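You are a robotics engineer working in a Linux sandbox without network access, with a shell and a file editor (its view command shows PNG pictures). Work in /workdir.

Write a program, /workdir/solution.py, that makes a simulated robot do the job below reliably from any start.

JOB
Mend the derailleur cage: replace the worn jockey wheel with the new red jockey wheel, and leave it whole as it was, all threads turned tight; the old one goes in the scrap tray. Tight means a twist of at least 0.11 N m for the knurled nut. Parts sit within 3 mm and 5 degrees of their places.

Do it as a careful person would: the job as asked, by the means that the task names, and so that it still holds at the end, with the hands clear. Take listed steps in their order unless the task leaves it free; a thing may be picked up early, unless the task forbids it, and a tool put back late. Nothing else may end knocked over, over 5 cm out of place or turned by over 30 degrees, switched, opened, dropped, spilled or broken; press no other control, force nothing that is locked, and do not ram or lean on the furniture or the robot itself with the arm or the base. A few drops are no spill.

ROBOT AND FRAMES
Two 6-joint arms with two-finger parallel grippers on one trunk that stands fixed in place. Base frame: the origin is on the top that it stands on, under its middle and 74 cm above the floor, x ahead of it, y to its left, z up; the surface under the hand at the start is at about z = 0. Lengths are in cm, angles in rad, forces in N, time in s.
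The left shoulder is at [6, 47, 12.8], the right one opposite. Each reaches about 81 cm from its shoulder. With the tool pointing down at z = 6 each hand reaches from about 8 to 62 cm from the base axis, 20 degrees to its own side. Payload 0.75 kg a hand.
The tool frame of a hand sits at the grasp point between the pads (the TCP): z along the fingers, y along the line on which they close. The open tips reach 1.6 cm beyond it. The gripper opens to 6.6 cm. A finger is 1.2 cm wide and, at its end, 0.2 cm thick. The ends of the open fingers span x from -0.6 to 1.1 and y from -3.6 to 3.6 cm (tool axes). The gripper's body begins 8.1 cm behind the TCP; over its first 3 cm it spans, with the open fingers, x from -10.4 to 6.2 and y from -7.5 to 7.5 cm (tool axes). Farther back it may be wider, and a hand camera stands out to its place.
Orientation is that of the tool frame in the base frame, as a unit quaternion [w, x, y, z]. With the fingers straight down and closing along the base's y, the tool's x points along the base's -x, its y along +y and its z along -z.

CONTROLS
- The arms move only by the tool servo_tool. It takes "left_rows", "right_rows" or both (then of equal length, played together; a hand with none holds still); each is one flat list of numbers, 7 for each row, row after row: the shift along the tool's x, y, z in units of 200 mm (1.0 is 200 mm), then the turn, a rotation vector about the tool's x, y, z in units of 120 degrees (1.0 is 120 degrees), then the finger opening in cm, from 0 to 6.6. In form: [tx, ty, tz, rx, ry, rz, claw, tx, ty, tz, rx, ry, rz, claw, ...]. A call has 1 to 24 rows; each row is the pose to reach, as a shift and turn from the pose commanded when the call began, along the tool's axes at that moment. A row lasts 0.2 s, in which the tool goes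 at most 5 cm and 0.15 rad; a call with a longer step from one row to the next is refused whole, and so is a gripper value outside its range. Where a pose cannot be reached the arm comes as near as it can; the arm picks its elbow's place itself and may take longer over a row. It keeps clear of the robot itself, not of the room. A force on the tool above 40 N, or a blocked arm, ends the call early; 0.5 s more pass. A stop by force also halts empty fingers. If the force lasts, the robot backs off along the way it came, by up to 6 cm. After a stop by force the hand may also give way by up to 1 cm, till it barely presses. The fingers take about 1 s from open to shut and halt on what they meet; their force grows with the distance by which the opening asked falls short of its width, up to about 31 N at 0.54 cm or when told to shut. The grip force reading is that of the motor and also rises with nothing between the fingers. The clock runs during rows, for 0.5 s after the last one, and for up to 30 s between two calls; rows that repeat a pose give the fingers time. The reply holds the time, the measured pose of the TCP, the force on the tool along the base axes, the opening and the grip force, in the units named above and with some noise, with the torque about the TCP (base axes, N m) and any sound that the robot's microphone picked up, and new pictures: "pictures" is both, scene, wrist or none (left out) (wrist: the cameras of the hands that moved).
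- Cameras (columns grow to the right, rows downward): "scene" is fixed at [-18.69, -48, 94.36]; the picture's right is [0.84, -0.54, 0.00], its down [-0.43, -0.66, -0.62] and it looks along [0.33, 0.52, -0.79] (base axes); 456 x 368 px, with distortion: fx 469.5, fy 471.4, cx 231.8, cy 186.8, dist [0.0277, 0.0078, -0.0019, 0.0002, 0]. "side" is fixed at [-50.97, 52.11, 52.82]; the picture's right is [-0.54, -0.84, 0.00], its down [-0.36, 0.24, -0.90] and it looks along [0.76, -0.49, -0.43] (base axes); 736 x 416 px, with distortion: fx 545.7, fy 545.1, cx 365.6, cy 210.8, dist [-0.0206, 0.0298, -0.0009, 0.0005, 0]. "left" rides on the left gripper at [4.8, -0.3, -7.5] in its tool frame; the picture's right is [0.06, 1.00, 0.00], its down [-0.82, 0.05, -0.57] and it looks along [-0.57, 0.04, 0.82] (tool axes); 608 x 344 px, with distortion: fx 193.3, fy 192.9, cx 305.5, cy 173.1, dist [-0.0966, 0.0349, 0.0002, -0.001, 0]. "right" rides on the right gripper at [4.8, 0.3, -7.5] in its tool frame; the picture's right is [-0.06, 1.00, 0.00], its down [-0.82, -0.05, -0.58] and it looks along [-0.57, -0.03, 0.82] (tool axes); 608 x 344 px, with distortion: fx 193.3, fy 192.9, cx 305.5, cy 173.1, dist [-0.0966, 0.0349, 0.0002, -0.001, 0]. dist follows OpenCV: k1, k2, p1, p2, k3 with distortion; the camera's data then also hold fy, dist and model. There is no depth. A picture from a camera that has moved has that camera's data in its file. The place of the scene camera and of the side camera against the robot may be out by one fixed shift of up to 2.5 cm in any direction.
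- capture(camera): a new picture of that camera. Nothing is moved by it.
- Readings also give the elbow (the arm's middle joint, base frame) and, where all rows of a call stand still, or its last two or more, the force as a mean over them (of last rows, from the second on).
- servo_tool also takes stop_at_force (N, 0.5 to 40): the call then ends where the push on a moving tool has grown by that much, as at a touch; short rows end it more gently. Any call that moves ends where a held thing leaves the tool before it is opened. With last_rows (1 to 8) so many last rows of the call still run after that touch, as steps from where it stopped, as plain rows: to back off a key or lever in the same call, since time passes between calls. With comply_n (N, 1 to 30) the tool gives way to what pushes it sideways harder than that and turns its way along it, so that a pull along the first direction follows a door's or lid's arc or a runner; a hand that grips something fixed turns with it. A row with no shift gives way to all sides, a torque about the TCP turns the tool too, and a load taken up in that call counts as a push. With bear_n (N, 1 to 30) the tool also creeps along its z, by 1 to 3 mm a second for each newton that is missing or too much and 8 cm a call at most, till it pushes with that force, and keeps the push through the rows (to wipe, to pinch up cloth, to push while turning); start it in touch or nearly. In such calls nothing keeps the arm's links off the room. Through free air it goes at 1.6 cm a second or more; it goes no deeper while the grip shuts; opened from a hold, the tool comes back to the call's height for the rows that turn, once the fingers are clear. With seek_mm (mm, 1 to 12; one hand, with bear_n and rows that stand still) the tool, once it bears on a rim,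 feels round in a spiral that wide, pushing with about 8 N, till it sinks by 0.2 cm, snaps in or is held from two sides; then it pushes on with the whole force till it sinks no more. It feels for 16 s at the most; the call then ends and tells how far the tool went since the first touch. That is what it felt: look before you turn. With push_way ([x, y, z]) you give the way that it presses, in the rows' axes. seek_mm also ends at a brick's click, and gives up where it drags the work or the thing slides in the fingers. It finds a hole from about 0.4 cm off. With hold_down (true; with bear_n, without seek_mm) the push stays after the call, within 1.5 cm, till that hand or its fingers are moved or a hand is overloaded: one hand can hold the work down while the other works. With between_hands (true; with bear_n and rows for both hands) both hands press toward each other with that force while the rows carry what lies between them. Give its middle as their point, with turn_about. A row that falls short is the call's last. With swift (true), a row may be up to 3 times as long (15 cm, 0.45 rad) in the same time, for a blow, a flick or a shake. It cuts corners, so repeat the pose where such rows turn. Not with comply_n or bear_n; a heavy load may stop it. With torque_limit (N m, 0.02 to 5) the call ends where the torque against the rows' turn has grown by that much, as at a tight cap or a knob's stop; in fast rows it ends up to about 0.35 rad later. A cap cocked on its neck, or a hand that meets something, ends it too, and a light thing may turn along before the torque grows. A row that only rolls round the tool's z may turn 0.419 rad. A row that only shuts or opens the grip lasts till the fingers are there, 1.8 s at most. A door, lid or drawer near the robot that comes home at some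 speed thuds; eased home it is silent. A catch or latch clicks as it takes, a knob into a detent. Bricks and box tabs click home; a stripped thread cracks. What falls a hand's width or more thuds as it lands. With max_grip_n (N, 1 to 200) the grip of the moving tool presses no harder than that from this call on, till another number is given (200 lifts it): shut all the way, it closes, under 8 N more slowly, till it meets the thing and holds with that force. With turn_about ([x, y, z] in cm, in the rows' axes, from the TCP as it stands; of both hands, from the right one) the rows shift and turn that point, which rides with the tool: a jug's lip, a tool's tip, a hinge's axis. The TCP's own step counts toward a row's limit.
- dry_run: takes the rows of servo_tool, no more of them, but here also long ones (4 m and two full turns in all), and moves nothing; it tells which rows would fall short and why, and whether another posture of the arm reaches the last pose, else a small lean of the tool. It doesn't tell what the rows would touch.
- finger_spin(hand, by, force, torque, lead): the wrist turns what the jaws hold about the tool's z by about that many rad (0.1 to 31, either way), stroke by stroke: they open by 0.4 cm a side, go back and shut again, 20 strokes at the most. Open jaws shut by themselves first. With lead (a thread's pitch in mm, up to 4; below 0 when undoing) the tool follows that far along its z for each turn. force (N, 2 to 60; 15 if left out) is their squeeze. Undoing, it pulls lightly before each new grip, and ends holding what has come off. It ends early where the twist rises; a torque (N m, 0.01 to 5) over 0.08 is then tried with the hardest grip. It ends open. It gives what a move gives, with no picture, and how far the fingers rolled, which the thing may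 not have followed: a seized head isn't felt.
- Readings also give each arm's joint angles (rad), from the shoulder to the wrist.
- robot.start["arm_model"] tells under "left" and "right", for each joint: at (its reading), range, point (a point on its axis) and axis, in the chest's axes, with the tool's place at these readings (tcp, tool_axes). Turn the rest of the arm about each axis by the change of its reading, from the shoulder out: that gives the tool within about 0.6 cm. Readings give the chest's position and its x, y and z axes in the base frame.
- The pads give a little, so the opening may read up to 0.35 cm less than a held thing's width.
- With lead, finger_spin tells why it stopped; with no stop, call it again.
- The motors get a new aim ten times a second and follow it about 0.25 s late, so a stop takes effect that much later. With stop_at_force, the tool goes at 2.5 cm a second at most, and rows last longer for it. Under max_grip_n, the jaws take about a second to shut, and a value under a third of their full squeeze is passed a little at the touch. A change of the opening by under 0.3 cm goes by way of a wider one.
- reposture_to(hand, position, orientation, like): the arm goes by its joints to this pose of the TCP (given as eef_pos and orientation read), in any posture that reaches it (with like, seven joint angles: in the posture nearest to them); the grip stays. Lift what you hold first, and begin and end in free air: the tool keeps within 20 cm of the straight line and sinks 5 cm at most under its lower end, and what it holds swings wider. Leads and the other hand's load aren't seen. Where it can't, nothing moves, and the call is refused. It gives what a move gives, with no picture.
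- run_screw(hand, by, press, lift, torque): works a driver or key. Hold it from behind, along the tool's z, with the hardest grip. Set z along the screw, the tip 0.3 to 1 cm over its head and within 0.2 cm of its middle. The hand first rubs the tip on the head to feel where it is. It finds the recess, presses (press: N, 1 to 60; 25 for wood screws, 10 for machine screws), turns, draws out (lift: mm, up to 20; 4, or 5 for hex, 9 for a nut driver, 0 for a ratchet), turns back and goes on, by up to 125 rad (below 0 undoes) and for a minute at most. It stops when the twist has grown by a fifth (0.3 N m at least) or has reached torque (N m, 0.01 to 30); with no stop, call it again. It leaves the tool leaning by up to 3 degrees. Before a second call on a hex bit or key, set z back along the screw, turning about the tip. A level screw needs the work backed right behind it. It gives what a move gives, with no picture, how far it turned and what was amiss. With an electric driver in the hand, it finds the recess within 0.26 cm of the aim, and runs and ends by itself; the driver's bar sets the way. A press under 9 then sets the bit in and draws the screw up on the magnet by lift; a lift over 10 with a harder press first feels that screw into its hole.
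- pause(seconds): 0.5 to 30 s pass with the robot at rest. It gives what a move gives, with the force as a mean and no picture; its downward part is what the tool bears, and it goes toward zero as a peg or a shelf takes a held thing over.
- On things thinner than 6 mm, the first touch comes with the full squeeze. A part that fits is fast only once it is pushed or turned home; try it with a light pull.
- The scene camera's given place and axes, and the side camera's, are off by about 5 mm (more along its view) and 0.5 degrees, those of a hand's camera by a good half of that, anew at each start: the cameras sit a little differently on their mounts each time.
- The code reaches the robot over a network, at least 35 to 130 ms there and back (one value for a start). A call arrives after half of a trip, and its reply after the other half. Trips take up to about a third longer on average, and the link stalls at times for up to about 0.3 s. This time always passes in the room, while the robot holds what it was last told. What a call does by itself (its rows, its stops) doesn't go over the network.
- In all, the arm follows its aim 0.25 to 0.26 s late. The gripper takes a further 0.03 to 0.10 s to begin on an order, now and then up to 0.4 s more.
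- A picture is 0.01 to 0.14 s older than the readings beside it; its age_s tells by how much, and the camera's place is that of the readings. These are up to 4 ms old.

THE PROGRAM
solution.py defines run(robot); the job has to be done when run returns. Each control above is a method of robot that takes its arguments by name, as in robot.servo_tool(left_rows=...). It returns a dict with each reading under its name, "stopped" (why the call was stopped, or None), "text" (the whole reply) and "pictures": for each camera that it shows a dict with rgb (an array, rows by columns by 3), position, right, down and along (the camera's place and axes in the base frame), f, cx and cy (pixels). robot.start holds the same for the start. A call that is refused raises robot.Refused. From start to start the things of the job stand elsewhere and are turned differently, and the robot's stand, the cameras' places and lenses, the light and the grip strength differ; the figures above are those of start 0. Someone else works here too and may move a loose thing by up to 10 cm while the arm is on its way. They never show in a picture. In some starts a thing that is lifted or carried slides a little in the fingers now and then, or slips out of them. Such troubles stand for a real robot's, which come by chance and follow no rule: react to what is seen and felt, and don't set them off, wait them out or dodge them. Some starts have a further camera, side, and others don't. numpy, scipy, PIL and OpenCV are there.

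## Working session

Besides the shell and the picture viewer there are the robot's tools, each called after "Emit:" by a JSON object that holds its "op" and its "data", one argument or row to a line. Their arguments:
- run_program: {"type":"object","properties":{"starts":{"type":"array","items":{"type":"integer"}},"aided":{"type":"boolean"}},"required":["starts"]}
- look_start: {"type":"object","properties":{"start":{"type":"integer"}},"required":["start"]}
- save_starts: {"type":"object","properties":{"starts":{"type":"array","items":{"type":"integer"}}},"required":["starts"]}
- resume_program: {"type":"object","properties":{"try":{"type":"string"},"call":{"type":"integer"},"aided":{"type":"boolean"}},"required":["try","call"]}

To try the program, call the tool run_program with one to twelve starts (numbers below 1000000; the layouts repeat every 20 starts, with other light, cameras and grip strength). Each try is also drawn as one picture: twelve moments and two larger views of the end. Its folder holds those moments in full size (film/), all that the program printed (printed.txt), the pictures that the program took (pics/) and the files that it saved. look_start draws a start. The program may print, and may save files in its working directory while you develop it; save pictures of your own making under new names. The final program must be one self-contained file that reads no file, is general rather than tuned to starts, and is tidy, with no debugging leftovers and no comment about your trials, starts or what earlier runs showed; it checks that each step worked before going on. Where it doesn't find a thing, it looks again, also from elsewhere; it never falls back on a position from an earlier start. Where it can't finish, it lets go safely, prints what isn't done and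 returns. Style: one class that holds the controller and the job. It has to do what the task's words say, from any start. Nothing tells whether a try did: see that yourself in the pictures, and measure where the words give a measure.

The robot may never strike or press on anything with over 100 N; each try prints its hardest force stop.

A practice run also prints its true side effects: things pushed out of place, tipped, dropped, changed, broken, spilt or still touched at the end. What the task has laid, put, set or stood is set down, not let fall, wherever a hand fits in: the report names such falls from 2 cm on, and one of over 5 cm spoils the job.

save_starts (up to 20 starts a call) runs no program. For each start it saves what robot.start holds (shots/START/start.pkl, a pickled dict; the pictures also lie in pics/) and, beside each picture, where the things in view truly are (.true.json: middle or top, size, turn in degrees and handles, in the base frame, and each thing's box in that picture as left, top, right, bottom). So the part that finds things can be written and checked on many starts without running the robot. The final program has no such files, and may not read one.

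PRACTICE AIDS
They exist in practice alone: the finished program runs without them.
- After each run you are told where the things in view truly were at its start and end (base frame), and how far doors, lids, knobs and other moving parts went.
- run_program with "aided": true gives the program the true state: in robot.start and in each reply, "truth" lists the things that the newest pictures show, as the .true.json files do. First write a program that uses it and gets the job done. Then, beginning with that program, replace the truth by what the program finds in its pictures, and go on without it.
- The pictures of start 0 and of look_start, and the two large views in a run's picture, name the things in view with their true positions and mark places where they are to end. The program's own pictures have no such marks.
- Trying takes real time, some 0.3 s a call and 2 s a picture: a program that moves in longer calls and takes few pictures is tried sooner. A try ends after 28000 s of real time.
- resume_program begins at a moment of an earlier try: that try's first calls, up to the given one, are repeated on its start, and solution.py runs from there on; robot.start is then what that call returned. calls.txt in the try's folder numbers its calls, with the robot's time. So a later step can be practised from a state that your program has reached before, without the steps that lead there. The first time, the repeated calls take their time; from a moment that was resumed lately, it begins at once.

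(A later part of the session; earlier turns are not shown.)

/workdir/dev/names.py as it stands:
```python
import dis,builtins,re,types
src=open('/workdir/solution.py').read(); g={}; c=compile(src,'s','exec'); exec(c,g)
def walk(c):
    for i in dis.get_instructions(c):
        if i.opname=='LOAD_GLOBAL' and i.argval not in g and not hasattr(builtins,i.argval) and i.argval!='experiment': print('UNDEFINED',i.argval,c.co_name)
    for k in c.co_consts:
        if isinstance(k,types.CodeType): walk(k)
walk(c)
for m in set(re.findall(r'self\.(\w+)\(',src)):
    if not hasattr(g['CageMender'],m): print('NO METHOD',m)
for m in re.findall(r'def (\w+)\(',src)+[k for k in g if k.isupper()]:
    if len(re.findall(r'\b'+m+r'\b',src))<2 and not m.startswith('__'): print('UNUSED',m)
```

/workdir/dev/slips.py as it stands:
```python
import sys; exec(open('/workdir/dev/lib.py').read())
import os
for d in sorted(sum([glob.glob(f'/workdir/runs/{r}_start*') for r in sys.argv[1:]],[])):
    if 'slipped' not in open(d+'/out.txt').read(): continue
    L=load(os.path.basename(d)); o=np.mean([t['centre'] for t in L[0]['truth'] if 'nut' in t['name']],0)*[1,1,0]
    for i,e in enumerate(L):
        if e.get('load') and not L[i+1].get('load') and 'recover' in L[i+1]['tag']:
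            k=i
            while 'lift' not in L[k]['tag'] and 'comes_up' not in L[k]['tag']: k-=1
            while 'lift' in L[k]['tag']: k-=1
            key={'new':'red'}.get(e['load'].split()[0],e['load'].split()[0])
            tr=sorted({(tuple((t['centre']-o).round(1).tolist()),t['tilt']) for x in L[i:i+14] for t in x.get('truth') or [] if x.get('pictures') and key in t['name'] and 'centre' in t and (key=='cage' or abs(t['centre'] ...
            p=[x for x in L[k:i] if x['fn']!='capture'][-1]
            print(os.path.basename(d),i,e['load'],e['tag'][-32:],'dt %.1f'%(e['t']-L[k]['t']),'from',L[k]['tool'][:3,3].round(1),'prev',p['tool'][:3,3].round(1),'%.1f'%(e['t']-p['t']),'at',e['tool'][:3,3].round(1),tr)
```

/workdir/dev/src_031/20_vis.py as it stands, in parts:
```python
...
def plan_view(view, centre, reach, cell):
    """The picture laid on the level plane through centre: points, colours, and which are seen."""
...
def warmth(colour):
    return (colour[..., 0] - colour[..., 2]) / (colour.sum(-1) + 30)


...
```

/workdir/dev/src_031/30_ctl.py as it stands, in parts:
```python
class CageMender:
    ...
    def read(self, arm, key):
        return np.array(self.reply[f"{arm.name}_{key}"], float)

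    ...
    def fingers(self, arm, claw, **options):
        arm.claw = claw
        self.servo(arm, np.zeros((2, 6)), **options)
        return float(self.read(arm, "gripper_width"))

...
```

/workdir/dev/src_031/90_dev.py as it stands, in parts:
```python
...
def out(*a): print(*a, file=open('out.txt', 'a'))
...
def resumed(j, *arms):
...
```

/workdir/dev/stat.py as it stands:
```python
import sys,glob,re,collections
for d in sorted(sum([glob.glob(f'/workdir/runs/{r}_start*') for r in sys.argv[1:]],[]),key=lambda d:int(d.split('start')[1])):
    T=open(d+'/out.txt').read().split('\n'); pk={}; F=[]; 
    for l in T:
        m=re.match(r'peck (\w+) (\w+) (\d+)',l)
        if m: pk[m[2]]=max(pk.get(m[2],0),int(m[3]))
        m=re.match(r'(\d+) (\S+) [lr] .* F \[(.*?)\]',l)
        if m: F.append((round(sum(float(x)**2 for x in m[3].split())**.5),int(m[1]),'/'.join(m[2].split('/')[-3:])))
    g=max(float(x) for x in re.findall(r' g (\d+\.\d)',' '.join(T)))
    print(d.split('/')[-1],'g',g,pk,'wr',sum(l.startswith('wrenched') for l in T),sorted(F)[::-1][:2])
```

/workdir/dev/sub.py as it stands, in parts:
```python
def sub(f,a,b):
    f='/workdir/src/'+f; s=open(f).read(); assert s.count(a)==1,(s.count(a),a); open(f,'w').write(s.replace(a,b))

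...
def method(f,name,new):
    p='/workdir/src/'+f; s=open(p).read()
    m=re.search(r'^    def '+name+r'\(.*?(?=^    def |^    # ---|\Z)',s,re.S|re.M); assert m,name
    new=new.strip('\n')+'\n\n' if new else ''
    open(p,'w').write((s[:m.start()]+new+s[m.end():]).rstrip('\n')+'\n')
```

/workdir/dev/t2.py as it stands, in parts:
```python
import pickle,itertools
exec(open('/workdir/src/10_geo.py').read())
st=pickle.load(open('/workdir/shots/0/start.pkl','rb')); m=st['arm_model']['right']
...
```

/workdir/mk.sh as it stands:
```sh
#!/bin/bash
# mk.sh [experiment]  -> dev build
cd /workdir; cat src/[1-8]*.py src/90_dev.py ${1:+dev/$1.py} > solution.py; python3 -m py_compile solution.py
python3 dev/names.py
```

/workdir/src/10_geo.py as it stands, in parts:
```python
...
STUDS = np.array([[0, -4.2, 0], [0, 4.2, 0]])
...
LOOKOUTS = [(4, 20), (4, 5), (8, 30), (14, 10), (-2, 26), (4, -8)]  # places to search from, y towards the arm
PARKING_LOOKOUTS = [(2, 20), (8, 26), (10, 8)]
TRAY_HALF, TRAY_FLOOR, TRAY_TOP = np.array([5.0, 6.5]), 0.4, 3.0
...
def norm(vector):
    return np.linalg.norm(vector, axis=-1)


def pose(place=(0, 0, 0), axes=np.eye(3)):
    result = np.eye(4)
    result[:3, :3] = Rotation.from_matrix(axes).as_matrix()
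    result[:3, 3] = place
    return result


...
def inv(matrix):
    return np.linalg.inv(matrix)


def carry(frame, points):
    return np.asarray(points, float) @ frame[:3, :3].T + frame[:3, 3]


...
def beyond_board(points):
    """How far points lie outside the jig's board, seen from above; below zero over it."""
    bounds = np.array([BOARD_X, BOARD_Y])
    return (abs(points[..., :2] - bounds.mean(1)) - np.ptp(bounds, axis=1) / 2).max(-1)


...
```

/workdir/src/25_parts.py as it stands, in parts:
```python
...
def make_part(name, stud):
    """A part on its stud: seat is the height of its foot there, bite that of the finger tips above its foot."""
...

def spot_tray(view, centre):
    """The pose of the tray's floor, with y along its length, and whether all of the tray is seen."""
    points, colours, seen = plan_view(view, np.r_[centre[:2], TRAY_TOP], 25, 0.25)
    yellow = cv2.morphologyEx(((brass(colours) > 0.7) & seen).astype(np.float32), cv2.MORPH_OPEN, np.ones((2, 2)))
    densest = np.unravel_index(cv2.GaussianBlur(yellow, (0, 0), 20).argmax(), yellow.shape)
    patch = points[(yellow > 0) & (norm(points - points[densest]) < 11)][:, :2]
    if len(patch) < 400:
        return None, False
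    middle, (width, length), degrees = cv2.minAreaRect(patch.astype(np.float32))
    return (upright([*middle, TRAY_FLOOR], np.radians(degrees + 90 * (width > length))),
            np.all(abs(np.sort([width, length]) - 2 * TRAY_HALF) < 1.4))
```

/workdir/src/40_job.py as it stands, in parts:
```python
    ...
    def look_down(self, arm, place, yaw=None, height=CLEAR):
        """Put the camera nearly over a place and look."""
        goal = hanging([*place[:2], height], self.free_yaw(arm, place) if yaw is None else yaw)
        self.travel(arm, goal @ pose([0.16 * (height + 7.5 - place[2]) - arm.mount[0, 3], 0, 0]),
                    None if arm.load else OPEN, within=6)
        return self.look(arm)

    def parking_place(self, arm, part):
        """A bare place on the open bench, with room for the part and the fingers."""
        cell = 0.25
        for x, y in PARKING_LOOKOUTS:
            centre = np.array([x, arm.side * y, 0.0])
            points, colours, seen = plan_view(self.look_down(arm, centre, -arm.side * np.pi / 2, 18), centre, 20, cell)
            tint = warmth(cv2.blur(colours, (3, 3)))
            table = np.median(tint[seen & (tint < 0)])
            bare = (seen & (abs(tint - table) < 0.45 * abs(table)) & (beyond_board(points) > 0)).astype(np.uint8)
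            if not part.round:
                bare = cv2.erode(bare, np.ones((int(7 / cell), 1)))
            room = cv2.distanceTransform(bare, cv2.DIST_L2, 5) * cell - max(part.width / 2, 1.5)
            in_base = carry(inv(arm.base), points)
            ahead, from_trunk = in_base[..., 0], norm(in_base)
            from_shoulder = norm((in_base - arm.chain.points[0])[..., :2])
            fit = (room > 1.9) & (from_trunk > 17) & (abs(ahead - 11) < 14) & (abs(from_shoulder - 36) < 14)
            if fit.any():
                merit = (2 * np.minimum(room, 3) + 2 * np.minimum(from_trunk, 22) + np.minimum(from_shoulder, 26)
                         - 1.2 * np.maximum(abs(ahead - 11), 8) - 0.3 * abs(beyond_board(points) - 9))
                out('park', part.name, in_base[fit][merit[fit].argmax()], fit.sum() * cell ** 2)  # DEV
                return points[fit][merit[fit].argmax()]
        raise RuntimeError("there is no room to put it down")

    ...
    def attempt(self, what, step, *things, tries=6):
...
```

Emit:
{"op": "resume_program", "data": {
  "try": "031_start17",
  "call": 199,
  "aided": true
}}

```text
start 17: the program ran to its end; ended at 402 s after 78 calls; force stops 0; side effects: none; picture: runs/050_start17/film.png
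truly, at the start (base frame, cm): red jockey wheel middle [12.0, 4.2, 5.4], turned -90.0 degrees; bearing seal middle [12.0, 4.2, 6.0], turned -90.0 degrees; red jockey wheel middle [13.2, -18.4, 2.2], turned -94.0 degrees; bearing seal middle [12.0, -4.2, 6.0], turned -90.0 degrees; cage plate middle [12.0, 0.0, 7.3], turned -90.0 degrees; knurled nut middle [12.0, 4.2, 7.7], turned -90.0 degrees; knurled nut middle [12.0, -4.2, 7.7], turned -90.0 degrees; worn jockey wheel middle [12.0, -4.2, 5.4], turned -90.0 degrees; scrap tray top [12.0, 28.0, 0.4], turned -90.0 degrees; leaflet middle [40.9, 0.3, 13.3], turned -100.0 degrees; wheel rest middle [13.2, -18.4, 0.9], turned -94.0 degrees; oil can middle [49.8, 43.1, 9.3], turned -104.0 degrees; scrap tray middle [12.0, 28.0, 1.5], turned -90.0 degrees
truly, at the end (base frame, cm): red jockey wheel middle [12.0, 4.2, 5.4], turned -90.0 degrees; bearing seal middle [12.0, 4.2, 6.0], turned -90.0 degrees; red jockey wheel middle [13.2, -18.4, 2.2], turned -94.0 degrees; bearing seal middle [12.0, -4.2, 6.0], turned -90.0 degrees; cage plate middle [12.0, 0.0, 7.3], turned -90.0 degrees; knurled nut middle [12.0, 4.2, 7.7], turned -90.0 degrees; knurled nut middle [3.8, -21.6, 0.6], turned -142.0 degrees; worn jockey wheel middle [12.0, -4.2, 5.4], turned -90.0 degrees; scrap tray top [12.0, 28.0, 0.4], turned -90.0 degrees; wheel rest middle [13.2, -18.4, 0.9], turned -94.0 degrees; scrap tray middle [12.0, 28.0, 1.5], turned -90.0 degrees; leaflet middle [40.9, 0.3, 13.3], turned -100.0 degrees; oil can middle [49.8, 43.1, 9.3], turned -104.0 degrees
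calls 79 pics 17 cpu 4
```

```bash
cd /workdir && grep -E "draw_out|triang|touched|MISHAP|lies|hold" runs/050_start17/out.txt | cut -c1-260 | head -40
```

```text
triangulated nut [ 2.72 -3.9   1.69]
26 _off/bring_in_reach/draw_out/travel/move r 320.6 [ 6.34 -3.74 11.38] tilt [-16.1  14.2] yaw 139 F [-2.3 -3.1 -0.4] Mz -0.04 w 3.16 g 0.0 
27 _off/bring_in_reach/draw_out/travel/move r 322.9 [ 6.85 -3.79 11.36] tilt [-27.2   0. ] yaw 180 F [-2.1 -4.1 -0.4] Mz -0.06 w 3.16 g 0.1 
28 _off/bring_in_reach/draw_out/travel/move r 325.1 [ 6.89 -3.75  9.13] tilt [-27.2  -0.1] yaw -180 F [1.1 0.8 1.5] Mz -0.03 w 3.16 g 0.1 {'stop_at_force': 18}
29 de/take_off/bring_in_reach/draw_out/move r 328.7 [ 3.65 -3.94  3.52] tilt [-27.6  -0.2] yaw -180 F [0.  1.4 0.8] Mz -0.01 w 3.16 g 0.0 {'stop_at_force': 14}
30 /bring_in_reach/draw_out/touch_down/move r 329.8 [ 3.53 -4.05  3.41] tilt [-27.5  -0.1] yaw -180 F [3.1 3.8 3.7] Mz 0.02 w 3.16 g 0.0 
31 /bring_in_reach/draw_out/touch_down/move r 330.8 [ 3.53 -4.03  3.41] tilt [-27.5  -0. ] yaw -180 F [ 0.5 -2.2  4.2] Mz 0.07 w 3.1 g 0.0 
32 take_off/bring_in_reach/draw_out/fingers r 332.1 [ 3.44 -3.94  3.39] tilt [-27.7   0.1] yaw 180 F [-0.3 -1.8  4.3] Mz -0.02 w 1.74 g 23.4 
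33 PIC de/take_off/bring_in_reach/draw_out/look
touched [('red jockey wheel', [12.0, 4.2, 5.4], -90.0, 0), ('red jockey wheel', [13.2, -18.4, 2.2], -94.0, 0), ('knurled nut', [12.0, 4.2, 7.7], -90.0, 0), ('knurled nut', [14.7, -3.9, 2.0], 127.0, 0), ('worn jockey wheel', [12.0, -4.2, 5.4], -90.0, 0), ('whee
34 de/take_off/bring_in_reach/draw_out/move r 335.6 [ 6.33 -4.04  3.41] tilt [-27.9  -0.2] yaw -179 F [-3.2 -3.4  2.4] Mz -0.06 w 1.74 g 23.7 {'bear_n': 1}
35 take_off/bring_in_reach/draw_out/fingers r 337.1 [ 6.44 -3.92  3.42] tilt [-28.1   0.2] yaw -180 F [-2.1 -0.9  2.8] Mz -0.07 w 3.22 g 0.1 
36 de/take_off/bring_in_reach/draw_out/move r 339.4 [ 6.31 -4.33  5.98] tilt [-28.4  -0.7] yaw -179 F [-0.1 -0.7 -2.6] Mz 0.01 w 3.25 g 0.1 
triangulated nut [ 5.53 -4.04  1.54]
67 PIC tempt/put_aside/take_off/check_hold/look
hold nut [ 0.04 -0.    0.   -0.   -0.    0.  ] 21 0.88 0.88 ('true', array([-0.04,  0.09,  0.05]), 1)
```

```bash
cd /workdir && python3 - <<'E'
exec(open('dev/sub.py').read())
method('40_job.py','parking_place','''
    def parking_place(self, arm, part):
        """A bare place on the open bench, with room for the part and the fingers."""
        options = []
        for x, y in PARKING_LOOKOUTS:
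            centre = np.array([x, arm.side * y, 0.0])
            points, room = free_room(self.look_down(arm, centre, -arm.side * np.pi / 2, 18), centre, part)
            in_base = carry(inv(arm.base), points)
            off_middle, from_trunk = abs(in_base[:, 0] - 11), norm(in_base)
            from_shoulder = norm((in_base - arm.chain.points[0])[:, :2])
            merit = (3 * np.minimum(room, 2.5) + 2 * np.minimum(from_trunk, 21) + np.minimum(from_shoulder, 26)
                     - 1.2 * np.maximum(off_middle, 8) - 0.2 * beyond_board(points))
            fit = (room > 1.6) & (from_trunk > 16) & (off_middle < 14) & (from_shoulder > 21) & (from_shoulder < 50)
            options += zip(merit[fit], points[fit])
        if not options:
            raise RuntimeError("there is no room to put it down")
        out('park', part.name, carry(inv(arm.base), max(options, key=lambda option: option[0])[1]), len(options) / 16)  # DEV
        return max(options, key=lambda option: option[0])[1]
''')
sub('25_parts.py','def spot_tray','''def free_room(view, centre, part):
    """Points of the bench, and how much bare bench would be left round the part if it lay there."""
    cell = 0.25
    points, colours, seen = plan_view(view, centre, 20, cell)
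    tint = warmth(cv2.blur(colours, (3, 3)))
    bench = np.median(tint[seen & (tint < 0)])
    bare = (seen & (abs(tint - bench) < 0.45 * abs(bench)) & (beyond_board(points) > 0)).astype(np.uint8)
    if not part.round:
        bare = cv2.erode(bare, np.ones((int(7 / cell), 1)))
    room = cv2.distanceTransform(np.pad(bare, 1), cv2.DIST_L2, 5)[1:-1, 1:-1] * cell
    return points.reshape(-1, 3), room.ravel() - max(part.width / 2, 1.4)


def spot_tray''')
sub('10_geo.py','[(2, 20), (8, 26), (10, 8)]','[(0, 22), (8, 26), (8, 16)]')
E
cat > dev/x22.py <<'E'

def experiment(j):
    resumed(j, j.right)
    w = make_part('nut', STUDS[0]); w.mounted = False; w.frame = pose([-8, -21.6, 0]); j.parts = [w]
    j.attempt('nut', j.screw_on, w, tries=1)
E
./mk.sh x22; tail -1 runs/049_start17/calls.txt
```

```text
300 430.7 s servo_tool
```

Emit:
{"op": "resume_program", "data": {
  "try": "049_start17",
  "call": 300,
  "aided": true
}}

```text
start 17: the program ran to its end; ended at 607 s after 126 calls; force stops 0; side effects: cage nut is still touched; picture: runs/051_start17/film.png
truly, at the start (base frame, cm): red jockey wheel middle [12.0, 4.2, 5.4], turned -90.0 degrees; bearing seal middle [12.0, 4.2, 6.0], turned -90.0 degrees; red jockey wheel middle [13.2, -18.4, 2.2], turned -94.0 degrees; bearing seal middle [12.0, -4.2, 6.0], turned -90.0 degrees; cage plate middle [12.0, 0.0, 7.3], turned -90.0 degrees; knurled nut middle [12.0, 4.2, 7.7], turned -90.0 degrees; knurled nut middle [12.0, -4.2, 7.7], turned -90.0 degrees; worn jockey wheel middle [12.0, -4.2, 5.4], turned -90.0 degrees; scrap tray top [12.0, 28.0, 0.4], turned -90.0 degrees; leaflet middle [40.9, 0.3, 13.3], turned -100.0 degrees; wheel rest middle [13.2, -18.4, 0.9], turned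 -94.0 degrees; oil can middle [49.8, 43.1, 9.3], turned -104.0 degrees; scrap tray middle [12.0, 28.0, 1.5], turned -90.0 degrees
truly, at the end (base frame, cm): red jockey wheel middle [12.0, 4.2, 5.4], turned -90.0 degrees; bearing seal middle [12.0, 4.2, 6.0], turned -90.0 degrees; red jockey wheel middle [13.2, -18.4, 2.2], turned -94.0 degrees; bearing seal middle [12.0, -4.2, 6.0], turned -90.0 degrees; cage plate middle [12.0, 0.0, 7.3], turned -91.0 degrees; knurled nut middle [12.0, 4.2, 7.7], turned -90.0 degrees; knurled nut middle [12.0, -4.1, 8.1], turned -135.0 degrees; worn jockey wheel middle [12.0, -4.2, 5.4], turned -90.0 degrees; scrap tray top [12.0, 28.0, 0.4], turned -90.0 degrees; wheel rest middle [13.2, -18.4, 0.9], turned -94.0 degrees; scrap tray middle [12.0, 28.0, 1.5], turned -90.0 degrees; leaflet middle [40.9, 0.3, 13.3], turned -100.0 degrees; oil can middle [49.8, 43.1, 9.3], turned -104.0 degrees
127 Trouble while trying to nut: the nut does not take the thread.
calls 127 pics 19 cpu 5
```

```bash
cd /workdir && grep -E "triang|MISHAP|hold |nut at|snug|wrenched" runs/051_start17/out.txt | cut -c1-260 | head -40
```

```text
triangulated nut [ -7.77 -21.43   0.11]
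hold nut [ 0.   -0.04 -0.   -0.   -0.    0.  ] 12 1.00 0.50 ('true', array([-0.19,  0.05,  0.01]), 180)
hold nut [-0.09 -0.02  0.    0.    0.   -0.  ] 17 0.94 0.74 ('true', array([-0.08, -0.05,  0.07]), 180)
nut at [-0.    0.03 -0.5 ]
hold nut [ 0.03 -0.   -0.    0.    0.   -0.  ] 14 0.82 0.58 ('true', array([ 0.1 , -0.03,  0.01]), 180)
nut at [-0.   -0.13 -0.52]
hold nut [-0.03  0.05  0.    0.   -0.    0.  ] 13 0.68 0.52 ('true', array([-0.07, -0.06,  0.03]), 179)
nut at [-0.12  0.04  0.17]
hold nut [-0.18 -0.01 -0.   -0.    0.    0.  ] 18 0.90 0.75 ('true', array([-0.13, -0.02, -0.04]), 178)
nut at [-0.02 -0.08 -0.44]
hold nut [-0.1  -0.03  0.    0.    0.   -0.  ] 14 0.93 0.61 ('true', array([ 0.03, -0.11, -0.05]), 179)
nut at [0.02 0.15 0.11]
hold nut [ 0.26 -0.01  0.   -0.   -0.   -0.  ] 19 0.95 0.76 ('true', array([ 0.22, -0.11,  0.24]), 178)
nut at [ 0.06  0.01 -0.24]
MISHAP nut the nut does not take the thread
```

```bash
cd /workdir && ./mk.sh
```

```text
UNUSED resumed
```

Emit:
{"op": "run_program", "data": {
  "starts": [2100,2201,2302,2807,2908,3009,3110,3211,3312,3413,3615,3716],
  "aided": true
}}

```text
start 2100: the program ran to its end; ended at 1623 s after 1222 calls; force stops 0; side effects: none; picture: runs/052_start2100/film.png
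truly, at the start (base frame, cm): red jockey wheel middle [12.0, 4.2, 5.4], turned -90.0 degrees; bearing seal middle [12.0, 4.2, 6.0], turned -90.0 degrees; red jockey wheel middle [10.4, -23.2, 2.2], turned -62.0 degrees; bearing seal middle [12.0, -4.2, 6.0], turned -90.0 degrees; cage plate middle [12.0, 0.0, 7.3], turned -90.0 degrees; knurled nut middle [12.0, 4.2, 7.7], turned -90.0 degrees; knurled nut middle [12.0, -4.2, 7.7], turned -90.0 degrees; worn jockey wheel middle [12.0, -4.2, 5.4], turned -90.0 degrees; scrap tray top [12.0, 28.0, 0.4], turned -90.0 degrees; masking tape middle [52.2, -43.0, 1.3], turned -76.0 degrees; scrap tray middle [12.0, 28.0, 1.5], turned -90.0 degrees; leaflet middle [43.2, -1.1, 13.3], turned -88.0 degrees; oil can middle [49.8, 43.0, 9.3], turned -104.0 degrees; wheel rest middle [10.4, -23.2, 0.9], turned -62.0 degrees
truly, at the end (base frame, cm): red jockey wheel middle [12.0, 4.2, 5.4], turned -90.0 degrees; bearing seal middle [12.0, 4.2, 6.0], turned -90.0 degrees; dust cover middle [12.0, 4.2, 6.4], turned -90.0 degrees; red jockey wheel middle [12.0, -4.2, 5.4], turned -133.0 degrees; bearing seal middle [12.0, -4.2, 6.0], turned -79.0 degrees; dust cover middle [12.0, -4.2, 6.4], turned -90.0 degrees; cage plate middle [12.1, 0.0, 7.3], turned -90.0 degrees; knurled nut middle [12.0, 4.2, 7.6], turned -87.0 degrees; knurled nut middle [12.0, -4.2, 7.6], turned -74.0 degrees; worn jockey wheel middle [12.3, 28.1, 0.8], turned -90.0 degrees; scrap tray top [12.0, 28.0, 0.4], turned -90.0 degrees; scrap tray middle [12.0, 28.0, 1.5], turned -90.0 degrees; wheel rest middle [10.4, -23.2, 0.9], turned -62.0 degrees; leaflet middle [43.2, -1.1, 13.3], turned -88.0 degrees; oil can middle [49.8, 43.0, 9.3], turned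 -104.0 degrees; masking tape middle [52.2, -43.0, 1.3], turned -76.0 degrees
The cage is mended.
calls 1223 pics 91 cpu 31

start 2201: the program ran to its end; ended at 1517 s after 1130 calls; force stops 0; side effects: none; picture: runs/052_start2201/film.png
truly, at the start (base frame, cm): red jockey wheel middle [12.0, 4.2, 5.4], turned -90.0 degrees; bearing seal middle [12.0, 4.2, 6.0], turned -90.0 degrees; red jockey wheel middle [15.0, -22.1, 2.2], turned -119.0 degrees; bearing seal middle [12.0, -4.2, 6.0], turned -90.0 degrees; cage plate middle [12.0, 0.0, 7.3], turned -90.0 degrees; knurled nut middle [12.0, 4.2, 7.7], turned -90.0 degrees; knurled nut middle [12.0, -4.2, 7.7], turned -90.0 degrees; worn jockey wheel middle [12.0, -4.2, 5.4], turned -90.0 degrees; scrap tray top [12.0, 28.0, 0.4], turned -90.0 degrees; leaflet middle [41.9, -10.5, 13.3], turned -77.0 degrees; wheel rest middle [15.0, -22.1, 0.9], turned -119.0 degrees; oil can middle [49.8, 43.0, 9.3], turned -104.0 degrees; scrap tray middle [12.0, 28.0, 1.5], turned -90.0 degrees
truly, at the end (base frame, cm): red jockey wheel middle [12.0, 4.2, 5.4], turned -90.0 degrees; bearing seal middle [12.0, 4.2, 6.0], turned -90.0 degrees; dust cover middle [12.0, 4.2, 6.4], turned -90.0 degrees; red jockey wheel middle [12.0, -4.2, 5.4], turned 136.0 degrees; bearing seal middle [12.0, -4.2, 6.0], turned -90.0 degrees; dust cover middle [12.0, -4.2, 6.4], turned -90.0 degrees; cage plate middle [12.0, -0.1, 7.3], turned -89.0 degrees; knurled nut middle [12.0, 4.2, 7.6], turned -56.0 degrees; knurled nut middle [12.0, -4.2, 7.6], turned -74.0 degrees; worn jockey wheel middle [12.4, 28.1, 0.8], turned -90.0 degrees; scrap tray top [12.0, 27.9, 0.4], turned -90.0 degrees; scrap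 tray middle [12.0, 27.9, 1.5], turned -90.0 degrees; wheel rest middle [15.0, -22.1, 0.9], turned -119.0 degrees; leaflet middle [41.9, -10.5, 13.3], turned -77.0 degrees; oil can middle [49.8, 43.0, 9.3], turned -104.0 degrees; masking tape middle [52.2, -43.0, 1.3], turned -76.0 degrees
The cage is mended.
calls 1131 pics 92 cpu 30

start 2302: the program ran to its end; ended at 1640 s after 1252 calls; force stops 0; side effects: none; picture: runs/052_start2302/film.png
truly, at the start (base frame, cm): red jockey wheel middle [12.0, 4.2, 5.4], turned -90.0 degrees; bearing seal middle [12.0, 4.2, 6.0], turned -90.0 degrees; red jockey wheel middle [16.7, -26.3, 2.2], turned -97.0 degrees; bearing seal middle [12.0, -4.2, 6.0], turned -90.0 degrees; cage plate middle [12.0, 0.0, 7.3], turned -90.0 degrees; knurled nut middle [12.0, 4.2, 7.7], turned -90.0 degrees; knurled nut middle [12.0, -4.2, 7.7], turned -90.0 degrees; worn jockey wheel middle [12.0, -4.2, 5.4], turned -90.0 degrees; scrap tray top [12.0, 28.0, 0.4], turned -90.0 degrees; leaflet middle [41.5, -12.0, 13.3], turned -78.0 degrees; oil can middle [49.8, 43.0, 9.3], turned -104.0 degrees; wheel rest middle [16.7, -26.3, 0.9], turned -97.0 degrees; scrap tray middle [12.0, 28.0, 1.5], turned -90.0 degrees
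truly, at the end (base frame, cm): red jockey wheel middle [12.0, 4.2, 5.4], turned -90.0 degrees; bearing seal middle [12.0, 4.2, 6.0], turned -90.0 degrees; red jockey wheel middle [12.0, -4.2, 5.4], turned -127.0 degrees; bearing seal middle [12.0, -4.2, 6.0], turned -89.0 degrees; cage plate middle [12.1, -0.1, 7.3], turned -90.0 degrees; knurled nut middle [12.0, 4.2, 7.6], turned -71.0 degrees; knurled nut middle [12.0, -4.2, 7.6], turned -75.0 degrees; worn jockey wheel middle [12.3, 28.0, 0.8], turned -90.0 degrees; scrap tray top [12.0, 27.9, 0.4], turned -90.0 degrees; wheel rest middle [16.7, -26.3, 0.9], turned -97.0 degrees; scrap tray middle [12.0, 27.9, 1.5], turned -90.0 degrees; leaflet middle [41.5, -12.0, 13.3], turned -78.0 degrees; oil can middle [49.8, 43.0, 9.3], turned -104.0 degrees; masking tape middle [52.2, -43.0, 1.3], turned -76.0 degrees
471 Trouble while trying to take the bearing seal off: the fingers did not shut on the bearing seal.
500 Trouble while trying to take the bearing seal off: the bearing seal slipped out of the fingers.
813 Trouble while trying to put the cage plate on: the cage plate slipped out of the fingers.
The cage is mended.
calls 1253 pics 116 cpu 33

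start 2807: the program ran to its end; ended at 1444 s after 1064 calls; force stops 0; side effects: none; picture: runs/052_start2807/film.png
truly, at the start (base frame, cm): red jockey wheel middle [12.0, -0.8, 5.4], turned -90.0 degrees; bearing seal middle [12.0, -0.8, 6.0], turned -90.0 degrees; red jockey wheel middle [16.5, -24.2, 2.2], turned -67.0 degrees; bearing seal middle [12.0, -9.2, 6.0], turned -90.0 degrees; cage plate middle [12.0, -5.0, 7.3], turned -90.0 degrees; knurled nut middle [12.0, -0.8, 7.7], turned -90.0 degrees; knurled nut middle [12.0, -9.2, 7.7], turned -90.0 degrees; worn jockey wheel middle [12.0, -9.2, 5.4], turned -90.0 degrees; scrap tray top [12.0, 23.0, 0.4], turned -90.0 degrees; leaflet middle [42.8, -12.8, 13.3], turned -76.0 degrees; wheel rest middle [16.5, -24.2, 0.9], turned -67.0 degrees; scrap tray middle [12.0, 23.0, 1.5], turned -90.0 degrees; oil can middle [49.8, 38.0, 9.3], turned -104.0 degrees
truly, at the end (base frame, cm): red jockey wheel middle [12.0, -0.8, 5.4], turned -90.0 degrees; bearing seal middle [12.0, -0.8, 6.0], turned -90.0 degrees; dust cover middle [12.0, -0.8, 6.4], turned -90.0 degrees; red jockey wheel middle [12.0, -9.2, 5.4], turned -126.0 degrees; bearing seal middle [12.0, -9.2, 6.0], turned -87.0 degrees; cage plate middle [12.0, -5.1, 7.3], turned -90.0 degrees; knurled nut middle [12.0, -0.8, 7.6], turned -59.0 degrees; knurled nut middle [12.0, -9.2, 7.6], turned -61.0 degrees; worn jockey wheel middle [12.5, 22.9, 0.8], turned -90.0 degrees; scrap tray top [12.0, 23.0, 0.4], turned -90.0 degrees; wheel rest middle [16.5, -24.2, 0.9], turned -67.0 degrees; scrap tray middle [12.0, 23.0, 1.5], turned -90.0 degrees; leaflet middle [42.8, -12.8, 13.3], turned -76.0 degrees; oil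 can middle [49.8, 38.0, 9.3], turned -104.0 degrees
The cage is mended.
calls 1065 pics 94 cpu 28

start 2908: the simulator could not run this start; take another

start 3009: the program ran to its end; ended at 1800 s after 1304 calls; force stops 0; side effects: none; picture: runs/052_start3009/film.png
truly, at the start (base frame, cm): red jockey wheel middle [12.0, 4.2, 5.4], turned -90.0 degrees; bearing seal middle [12.0, 4.2, 6.0], turned -90.0 degrees; red jockey wheel middle [20.0, -17.6, 2.2], turned -96.0 degrees; bearing seal middle [12.0, -4.2, 6.0], turned -90.0 degrees; cage plate middle [12.0, 0.0, 7.3], turned -90.0 degrees; knurled nut middle [12.0, 4.2, 7.7], turned -90.0 degrees; knurled nut middle [12.0, -4.2, 7.7], turned -90.0 degrees; worn jockey wheel middle [12.0, -4.2, 5.4], turned -90.0 degrees; scrap tray top [12.0, 28.0, 0.4], turned -90.0 degrees; masking tape middle [52.2, -43.0, 1.3], turned -76.0 degrees; oil can middle [49.8, 43.0, 9.3], turned -104.0 degrees; leaflet middle [43.4, -11.2, 13.3], turned -82.0 degrees; wheel rest middle [20.0, -17.6, 0.9], turned -96.0 degrees; scrap tray middle [12.0, 28.0, 1.5], turned -90.0 degrees
truly, at the end (base frame, cm): red jockey wheel middle [12.0, 4.2, 5.4], turned -90.0 degrees; bearing seal middle [12.0, 4.2, 6.0], turned -90.0 degrees; dust cover middle [12.0, 4.2, 6.4], turned -90.0 degrees; red jockey wheel middle [12.0, -4.2, 5.4], turned -126.0 degrees; bearing seal middle [12.0, -4.2, 6.0], turned -89.0 degrees; cage plate middle [12.0, 0.0, 7.3], turned -89.0 degrees; knurled nut middle [12.0, 4.2, 7.6], turned -149.0 degrees; knurled nut middle [12.0, -4.2, 7.6], turned -71.0 degrees; worn jockey wheel middle [12.4, 27.6, 0.8], turned -90.0 degrees; scrap tray top [12.0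, 27.2, 0.4], turned -90.0 degrees; scrap tray middle [12.0, 27.2, 1.5], turned -90.0 degrees; wheel rest middle [20.0, -17.6, 0.9], turned -96.0 degrees; leaflet middle [43.4, -11.2, 13.3], turned -82.0 degrees; oil can middle [49.8, 43.0, 9.3], turned -104.0 degrees; masking tape middle [52.2, -43.0, 1.3], turned -76.0 degrees
The cage is mended.
calls 1305 pics 101 cpu 31

start 3110: the program ran to its end; ended at 1586 s after 1181 calls; force stops 0; side effects: none; picture: runs/052_start3110/film.png
truly, at the start (base frame, cm): red jockey wheel middle [12.0, 4.2, 5.4], turned -90.0 degrees; bearing seal middle [12.0, 4.2, 6.0], turned -90.0 degrees; red jockey wheel middle [16.3, -24.7, 2.2], turned -64.0 degrees; bearing seal middle [12.0, -4.2, 6.0], turned -90.0 degrees; cage plate middle [12.0, 0.0, 7.3], turned -90.0 degrees; knurled nut middle [12.0, 4.2, 7.7], turned -90.0 degrees; knurled nut middle [12.0, -4.2, 7.7], turned -90.0 degrees; worn jockey wheel middle [12.0, -4.2, 5.4], turned -90.0 degrees; scrap tray top [12.0, 28.0, 0.4], turned -90.0 degrees; leaflet middle [41.1, -5.8, 13.3], turned -104.0 degrees; scrap tray middle [12.0, 28.0, 1.5], turned -90.0 degrees; wheel rest middle [16.3, -24.7, 0.9], turned -64.0 degrees; oil can middle [49.8, 43.1, 9.3], turned -104.0 degrees
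truly, at the end (base frame, cm): red jockey wheel middle [12.0, 4.2, 5.4], turned -90.0 degrees; bearing seal middle [12.0, 4.2, 6.0], turned -90.0 degrees; dust cover middle [12.0, 4.2, 6.4], turned -90.0 degrees; red jockey wheel middle [12.0, -4.2, 5.4], turned -117.0 degrees; bearing seal middle [12.0, -4.2, 6.0], turned -131.0 degrees; dust cover middle [12.0, -4.2, 6.4], turned -90.0 degrees; cage plate middle [12.1, 0.0, 7.3], turned -90.0 degrees; knurled nut middle [12.0, 4.2, 7.6], turned -75.0 degrees; knurled nut middle [12.0, -4.2, 7.6], turned -83.0 degrees; worn jockey wheel middle [12.4, 28.2, 0.8], turned -90.0 degrees; scrap tray top [12.0, 28.0, 0.4], turned -90.0 degrees; wheel rest middle [16.3, -24.7, 0.9], turned -64.0 degrees; scrap tray middle [12.0, 28.0, 1.5], turned -90.0 degrees; leaflet middle [41.1, -5.8, 13.3], turned -104.0 degrees; oil can middle [49.8, 43.1, 9.3], turned -104.0 degrees; masking tape middle [52.2, -43.0, 1.3], turned -76.0 degrees
485 Trouble while trying to take the bearing seal off: the bearing seal slipped out of the fingers.
The cage is mended.
calls 1182 pics 102 cpu 30

start 3211: the program ran to its end; ended at 1580 s after 1210 calls; force stops 0; side effects: none; picture: runs/052_start3211/film.png
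truly, at the start (base frame, cm): red jockey wheel middle [12.0, 4.2, 5.4], turned -90.0 degrees; bearing seal middle [12.0, 4.2, 6.0], turned -90.0 degrees; red jockey wheel middle [12.6, -25.2, 2.2], turned -98.0 degrees; bearing seal middle [12.0, -4.2, 6.0], turned -90.0 degrees; cage plate middle [12.0, 0.0, 7.3], turned -90.0 degrees; knurled nut middle [12.0, 4.2, 7.7], turned -90.0 degrees; knurled nut middle [12.0, -4.2, 7.7], turned -90.0 degrees; worn jockey wheel middle [12.0, -4.2, 5.4], turned -90.0 degrees; scrap tray top [12.0, 28.0, 0.4], turned -90.0 degrees; masking tape middle [52.2, -43.0, 1.3], turned -76.0 degrees; oil can middle [49.8, 43.0, 9.3], turned -104.0 degrees; scrap tray middle [12.0, 28.0, 1.5], turned -90.0 degrees; wheel rest middle [12.6, -25.2, 0.9], turned -98.0 degrees; leaflet middle [40.4, -1.2, 13.3], turned -71.0 degrees
truly, at the end (base frame, cm): red jockey wheel middle [12.0, 4.2, 5.4], turned -90.0 degrees; bearing seal middle [12.0, 4.2, 6.0], turned -90.0 degrees; dust cover middle [12.0, 4.2, 6.4], turned -90.0 degrees; red jockey wheel middle [12.0, -4.2, 5.4], turned -128.0 degrees; bearing seal middle [12.0, -4.2, 6.0], turned -91.0 degrees; dust cover middle [12.0, -4.2, 6.4], turned -90.0 degrees; cage plate middle [12.0, 0.0, 7.3], turned -90.0 degrees; knurled nut middle [12.0, 4.2, 7.6], turned -79.0 degrees; knurled nut middle [12.0, -4.2, 7.6], turned -55.0 degrees; worn jockey wheel middle [12.3, 27.9, 0.8], turned -91.0 degrees; scrap tray top [12.0, 28.0, 0.4], turned -90.0 degrees; scrap tray middle [12.0, 28.0, 1.5], turned -90.0 degrees; wheel rest middle [12.6, -25.2, 0.9], turned -98.0 degrees; leaflet middle [40.4, -1.2, 13.3], turned -71.0 degrees; oil can middle [49.8, 43.0, 9.3], turned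 -104.0 degrees; masking tape middle [52.2, -43.0, 1.3], turned -76.0 degrees
482 Trouble while trying to take the bearing seal off: the fingers did not shut on the bearing seal.
The cage is mended.
calls 1211 pics 100 cpu 31

start 3312: the program ran to its end; ended at 1427 s after 1069 calls; force stops 0; side effects: none; picture: runs/052_start3312/film.png
truly, at the start (base frame, cm): red jockey wheel middle [12.0, 4.2, 5.4], turned -90.0 degrees; bearing seal middle [12.0, 4.2, 6.0], turned -90.0 degrees; red jockey wheel middle [19.5, -23.5, 2.2], turned -92.0 degrees; bearing seal middle [12.0, -4.2, 6.0], turned -90.0 degrees; dust cover middle [12.0, -4.2, 6.4], turned -90.0 degrees; cage plate middle [12.0, 0.0, 7.3], turned -90.0 degrees; knurled nut middle [12.0, 4.2, 7.7], turned -90.0 degrees; knurled nut middle [12.0, -4.2, 7.7], turned -90.0 degrees; worn jockey wheel middle [12.0, -4.2, 5.4], turned -90.0 degrees; scrap tray top [12.0, 28.0, 0.4], turned -90.0 degrees; leaflet middle [44.8, -0.6, 13.3], turned -82.0 degrees; oil can middle [49.8, 43.0, 9.3], turned -104.0 degrees; wheel rest middle [19.5, -23.5, 0.9], turned -92.0 degrees; scrap tray middle [12.0, 28.0, 1.5], turned -90.0 degrees
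truly, at the end (base frame, cm): red jockey wheel middle [12.0, 4.2, 5.4], turned -90.0 degrees; bearing seal middle [12.0, 4.2, 6.0], turned -90.0 degrees; dust cover middle [12.0, 4.2, 6.4], turned -90.0 degrees; red jockey wheel middle [12.0, -4.2, 5.4], turned -136.0 degrees; bearing seal middle [12.0, -4.2, 6.0], turned -90.0 degrees; dust cover middle [12.0, -4.2, 6.4], turned -90.0 degrees; cage plate middle [12.0, -0.1, 7.3], turned -90.0 degrees; knurled nut middle [12.0, 4.2, 7.7], turned -18.0 degrees; knurled nut middle [12.0, -4.2, 7.7], turned -17.0 degrees; worn jockey wheel middle [12.3, 28.2, 0.8], turned -90.0 degrees; scrap tray top [12.0, 28.0, 0.4], turned -90.0 degrees; scrap tray middle [12.0, 28.0, 1.5], turned -90.0 degrees; wheel rest middle [19.5, -23.5, 0.9], turned -92.0 degrees; oil can middle [49.8, 43.0, 9.3], turned -104.0 degrees; leaflet middle [44.8, -0.6, 13.3], turned -82.0 degrees; masking tape middle [52.2, -43.0, 1.3], turned -76.0 degrees
The cage is mended.
calls 1070 pics 91 cpu 28

start 3413: the program ran to its end; ended at 1534 s after 1160 calls; force stops 0; side effects: none; picture: runs/052_start3413/film.png
truly, at the start (base frame, cm): red jockey wheel middle [12.0, -0.8, 5.4], turned -90.0 degrees; bearing seal middle [12.0, -0.8, 6.0], turned -90.0 degrees; red jockey wheel middle [4.6, -27.4, 2.2], turned -97.0 degrees; bearing seal middle [12.0, -9.2, 6.0], turned -90.0 degrees; dust cover middle [12.0, -9.2, 6.4], turned -90.0 degrees; cage plate middle [12.0, -5.0, 7.3], turned -90.0 degrees; knurled nut middle [12.0, -0.8, 7.7], turned -90.0 degrees; knurled nut middle [12.0, -9.2, 7.7], turned -90.0 degrees; worn jockey wheel middle [12.0, -9.2, 5.4], turned -90.0 degrees; scrap tray top [12.0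, 23.0, 0.4], turned -90.0 degrees; leaflet middle [40.0, -6.1, 13.3], turned -100.0 degrees; scrap tray middle [12.0, 23.0, 1.5], turned -90.0 degrees; oil can middle [49.8, 38.1, 9.3], turned -104.0 degrees; wheel rest middle [4.6, -27.4, 0.9], turned -97.0 degrees
truly, at the end (base frame, cm): red jockey wheel middle [12.0, -0.8, 5.4], turned -90.0 degrees; bearing seal middle [12.0, -0.8, 6.0], turned -90.0 degrees; dust cover middle [12.0, -0.8, 6.4], turned -90.0 degrees; red jockey wheel middle [12.0, -9.2, 5.4], turned 127.0 degrees; bearing seal middle [12.0, -9.2, 6.0], turned -94.0 degrees; dust cover middle [12.0, -9.2, 6.4], turned -90.0 degrees; cage plate middle [12.1, -5.0, 7.3], turned -90.0 degrees; knurled nut middle [12.0, -0.8, 7.6], turned -70.0 degrees; knurled nut middle [12.0, -9.2, 7.6], turned -75.0 degrees; worn jockey wheel middle [12.1, 23.3, 0.8], turned -90.0 degrees; scrap tray top [12.0, 23.0, 0.4], turned -90.0 degrees; scrap tray middle [12.0, 23.0, 1.5], turned -90.0 degrees; wheel rest middle [4.5, -27.4, 0.9], turned -97.0 degrees; leaflet middle [40.0, -6.1, 13.3], turned -100.0 degrees; oil can middle [49.8, 38.1, 9.3], turned -104.0 degrees
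490 Trouble while trying to take the bearing seal off: the fingers did not shut on the bearing seal.
513 Trouble while trying to take the bearing seal off: the fingers did not shut on the bearing seal.
The cage is mended.
calls 1161 pics 106 cpu 31

start 3615: the simulator could not run this start; take another

start 3716: the program ran to its end; ended at 1570 s after 1154 calls; force stops 0; side effects: none; picture: runs/052_start3716/film.png
truly, at the start (base frame, cm): red jockey wheel middle [12.0, 4.2, 5.4], turned -90.0 degrees; bearing seal middle [12.0, 4.2, 6.0], turned -90.0 degrees; red jockey wheel middle [15.4, -20.2, 2.2], turned -124.0 degrees; bearing seal middle [12.0, -4.2, 6.0], turned -90.0 degrees; cage plate middle [12.0, 0.0, 7.3], turned -90.0 degrees; knurled nut middle [12.0, 4.2, 7.7], turned -90.0 degrees; knurled nut middle [12.0, -4.2, 7.7], turned -90.0 degrees; worn jockey wheel middle [12.0, -4.2, 5.4], turned -90.0 degrees; scrap tray top [12.0, 28.0, 0.4], turned -90.0 degrees; masking tape middle [52.2, -43.0, 1.3], turned -76.0 degrees; oil can middle [49.8, 43.0, 9.3], turned -104.0 degrees; scrap tray middle [12.0, 28.0, 1.5], turned -90.0 degrees; leaflet middle [37.2, -10.3, 13.3], turned -87.0 degrees; wheel rest middle [15.4, -20.2, 0.9], turned -124.0 degrees
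truly, at the end (base frame, cm): red jockey wheel middle [12.0, 4.2, 5.4], turned -90.0 degrees; bearing seal middle [12.0, 4.2, 6.0], turned -90.0 degrees; dust cover middle [12.0, 4.2, 6.4], turned -90.0 degrees; red jockey wheel middle [12.0, -4.2, 5.4], turned 131.0 degrees; bearing seal middle [12.0, -4.2, 6.0], turned -87.0 degrees; dust cover middle [12.0, -4.2, 6.4], turned -90.0 degrees; cage plate middle [12.1, 0.0, 7.3], turned -90.0 degrees; knurled nut middle [12.0, 4.2, 7.6], turned -68.0 degrees; knurled nut middle [12.0, -4.2, 7.6], turned -69.0 degrees; worn jockey wheel middle [12.2, 28.3, 0.8], turned -91.0 degrees; scrap tray top [12.0, 28.0, 0.4], turned -90.0 degrees; scrap tray middle [12.0, 28.0, 1.5], turned -90.0 degrees; wheel rest middle [15.4, -20.2, 0.9], turned -124.0 degrees; leaflet middle [37.2, -10.3, 13.3], turned -87.0 degrees; oil can middle [49.8, 43.0, 9.3], turned -104.0 degrees; masking tape middle [52.2, -43.0, 1.3], turned -76.0 degrees
The cage is mended.
calls 1155 pics 92 cpu 29
```

```bash
cd /workdir; python3 dev/stat.py 052 2>&1 | cut -c1-200; python3 dev/slips.py 052 | cut -c1-250; for d in runs/052_start{2302,3211,3413} runs/046_start{17,726,423}; do echo $d; grep -B3 "MISHAP.*did not shut" $d/out.txt | grep -v MISHAP| cut -c1-170; done
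```

```text
052_start2100 g 33.8 {'wheel': 0, 'seal': 22, 'cover': 2, 'plate': 0} wr 4 [(21, 751, 'put_on/slide_on/move'), (21, 635, 'put_on/slide_on/move')]
052_start2201 g 33.7 {'wheel': 1, 'seal': 2, 'cover': 0, 'plate': 0} wr 5 [(17, 1104, 'attempt/screw_on/wrench'), (17, 604, 'grip/touch_down/move')]
052_start2302 g 33.0 {'wheel': 1, 'seal': 9, 'cover': 0, 'plate': 0} wr 5 [(21, 659, 'grip/touch_down/move'), (17, 806, 'grip/touch_down/move')]
052_start2807 g 25.8 {'wheel': 4, 'seal': 4, 'cover': 2, 'plate': 0} wr 7 [(16, 588, 'grip/touch_down/move'), (15, 760, 'start_nut/comes_up/move')]
052_start3009 g 22.0 {'wheel': 6, 'seal': 0, 'cover': 6, 'plate': 0} wr 10 [(22, 916, 'grip/touch_down/move'), (19, 601, 'set_down/touch_down/move')]
052_start3110 g 27.8 {'wheel': 3, 'seal': 3, 'cover': 1, 'plate': 0} wr 6 [(20, 1159, 'screw_on/wrench/roll'), (17, 572, 'set_down/touch_down/move')]
052_start3211 g 28.0 {'wheel': 0, 'seal': 2, 'cover': 3, 'plate': 0} wr 7 [(17, 1060, 'start_nut/comes_up/move'), (17, 367, 'unscrew/comes_up/move')]
052_start3312 g 34.0 {'wheel': 2, 'seal': 0, 'cover': 0, 'plate': 0} wr 4 [(15, 883, 'attempt/screw_on/wrench'), (15, 794, 'start_nut/comes_up/move')]
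052_start3413 g 33.9 {'wheel': 0, 'seal': 0, 'cover': 0, 'plate': 1} wr 5 [(24, 612, 'grip/touch_down/move'), (20, 667, 'grip/touch_down/move')]
052_start3716 g 33.9 {'wheel': 4, 'seal': 0, 'cover': 0, 'plate': 0} wr 5 [(17, 532, 'set_down/touch_down/move'), (15, 1144, 'attempt/screw_on/wrench')]
052_start2302 499 bearing seal t/put_aside/set_down/travel/move dt 11.2 from [ 0.  -4.2  7.7] prev [ -8.7 -20.7  11.6] 3.8 at [ -8.9 -20.8   5.8] [((-8.8, -20.8, 0.2), 0)]
052_start2302 812 cage plate ttempt/put_on/take_off/lift/move dt 3.8 from [ -3.2 -18.9   2.4] prev [ -3.2 -19.1   3.2] 2.2 at [ -3.2 -19.    6.5] [((-3.1, -19.0, 0.7), 0)]
052_start3110 484 bearing seal t/put_aside/set_down/travel/move dt 6.2 from [ 0.  -4.3  7.6] prev [ 0.  -4.2 11.3] 2.6 at [ -4.4 -11.6  11.5] [((-4.0, -10.9, 0.2), 0)]
runs/052_start2302
468 empt/put_aside/take_off/grip/settle/move r 615.9 [-0.04 -4.24  8.88] tilt [-0.1 -0.2] yaw 0 F [0.1 2.3 0.1] Mz -0.05 w 3.98 g 0.0 
469 attempt/put_aside/take_off/grip/move r 617.3 [-0.01 -4.22  7.5 ] tilt [ 0.2 -0.2] yaw 0 F [0.3 0.3 0.7] Mz 0.03 w 3.98 g 0.2 
470 attempt/put_aside/take_off/grip/fingers r 618.5 [-0.02 -4.24  7.47] tilt [ 0.2 -0.2] yaw 0 F [0.7 1.8 3.3] Mz 0.02 w 3.43 g 32.3 
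runs/052_start3211
479 empt/put_aside/take_off/grip/settle/move r 617.9 [ 0.04 -3.99  7.78] tilt [0.1 0.4] yaw 0 F [ 0.7  1.6 -0.7] Mz 0.01 w 3.96 g 0.1 
480 empt/put_aside/take_off/grip/settle/move r 618.8 [-0.05 -4.2   7.5 ] tilt [-0.1  0.3] yaw -0 F [ 0.8  2.6 -0.9] Mz 0.02 w 3.96 g 0.1 
481 attempt/put_aside/take_off/grip/fingers r 620.0 [-0.06 -4.23  7.45] tilt [-0.1  0.3] yaw -0 F [0.1 2.6 0. ] Mz 0.03 w 3.46 g 27.0 
runs/052_start3413
487 empt/put_aside/take_off/grip/settle/move r 632.2 [-0.02 -4.21  7.47] tilt [-0.2 -0.2] yaw -0 F [-0.3 -0.7 -1.1] Mz 0.0 w 3.97 g 0.0 
488 empt/put_aside/take_off/grip/settle/move r 633.2 [ 0.   -4.16  7.49] tilt [-0.2 -0.1] yaw 0 F [-0.3  0.2 -1. ] Mz -0.04 w 3.97 g 0.1 
489 attempt/put_aside/take_off/grip/fingers r 634.4 [-0.01 -4.05  7.64] tilt [-0.1  0.4] yaw 0 F [0.8 0.2 0.2] Mz -0.07 w 2.86 g 32.8 
--
510 empt/put_aside/take_off/grip/settle/move r 660.0 [-0.08 -4.26  7.53] tilt [-0.1 -0.2] yaw 0 F [-0.6  0.  -0.1] Mz 0.02 w 3.95 g 0.0 
511 empt/put_aside/take_off/grip/settle/move r 661.0 [ 0.02 -4.26  7.5 ] tilt [-0.  -0.1] yaw -0 F [-0.4  0.9  1.1] Mz 0.01 w 3.95 g 0.1 
512 attempt/put_aside/take_off/grip/fingers r 662.2 [ 0.03 -4.23  7.49] tilt [-0.  -0.1] yaw -0 F [-0.5  1.   3.8] Mz 0.05 w 3.4 g 33.0 
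runs/046_start17
406 attempt/put_aside/take_off/grip/move r 582.7 [ 0.03 -4.11  8.11] tilt [0.1 0.3] yaw -0 F [0.1 0.9 1.5] Mz -0.03 w 3.36 g 0.2 
407 empt/put_aside/take_off/grip/settle/move r 583.7 [ 0.   -4.16  7.98] tilt [0.1 0.3] yaw -0 F [-0.2  0.3  1.3] Mz -0.02 w 3.36 g 0.1 
408 attempt/put_aside/take_off/grip/fingers r 585.0 [-0.02 -4.24  7.88] tilt [ 0.  -0.2] yaw -0 F [-0.6 -0.2  0.7] Mz 0.02 w 2.52 g 24.8 
runs/046_start726
393 empt/put_aside/take_off/grip/settle/move r 521.9 [-0.   -4.16  9.29] tilt [ 0.1 -0. ] yaw 0 F [0.2 1.6 0.4] Mz -0.01 w 3.37 g 0.0 
394 attempt/put_aside/take_off/grip/move r 523.2 [-0.02 -4.21  7.95] tilt [0.  0.1] yaw -0 F [-0.6  0.6  0.5] Mz 0.03 w 3.37 g 0.1 
395 attempt/put_aside/take_off/grip/fingers r 524.4 [-0.08 -4.25  7.86] tilt [-0.3 -0.2] yaw 0 F [-0.1 -0.7  1.3] Mz -0.04 w 2.57 g 29.1 
runs/046_start423
393 empt/put_aside/take_off/grip/travel/move r 552.2 [-0.06 -4.13  8.99] tilt [0. 0.] yaw -0 F [-0.6  0.5  0.7] Mz -0.04 w 3.96 g 0.0 {'stop_at_force': 18}
394 attempt/put_aside/take_off/grip/move r 553.6 [-0.02 -4.19  7.51] tilt [-0.  0.] yaw 0 F [-0.2  0.2  1.7] Mz -0.02 w 3.96 g 0.1 
395 attempt/put_aside/take_off/grip/fingers r 559.4 [-0.04 -4.4   7.52] tilt [-0.  -0.4] yaw 0 F [-0.9 -1.9  7.9] Mz -0.02 w 2.86 g 33.0 
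```

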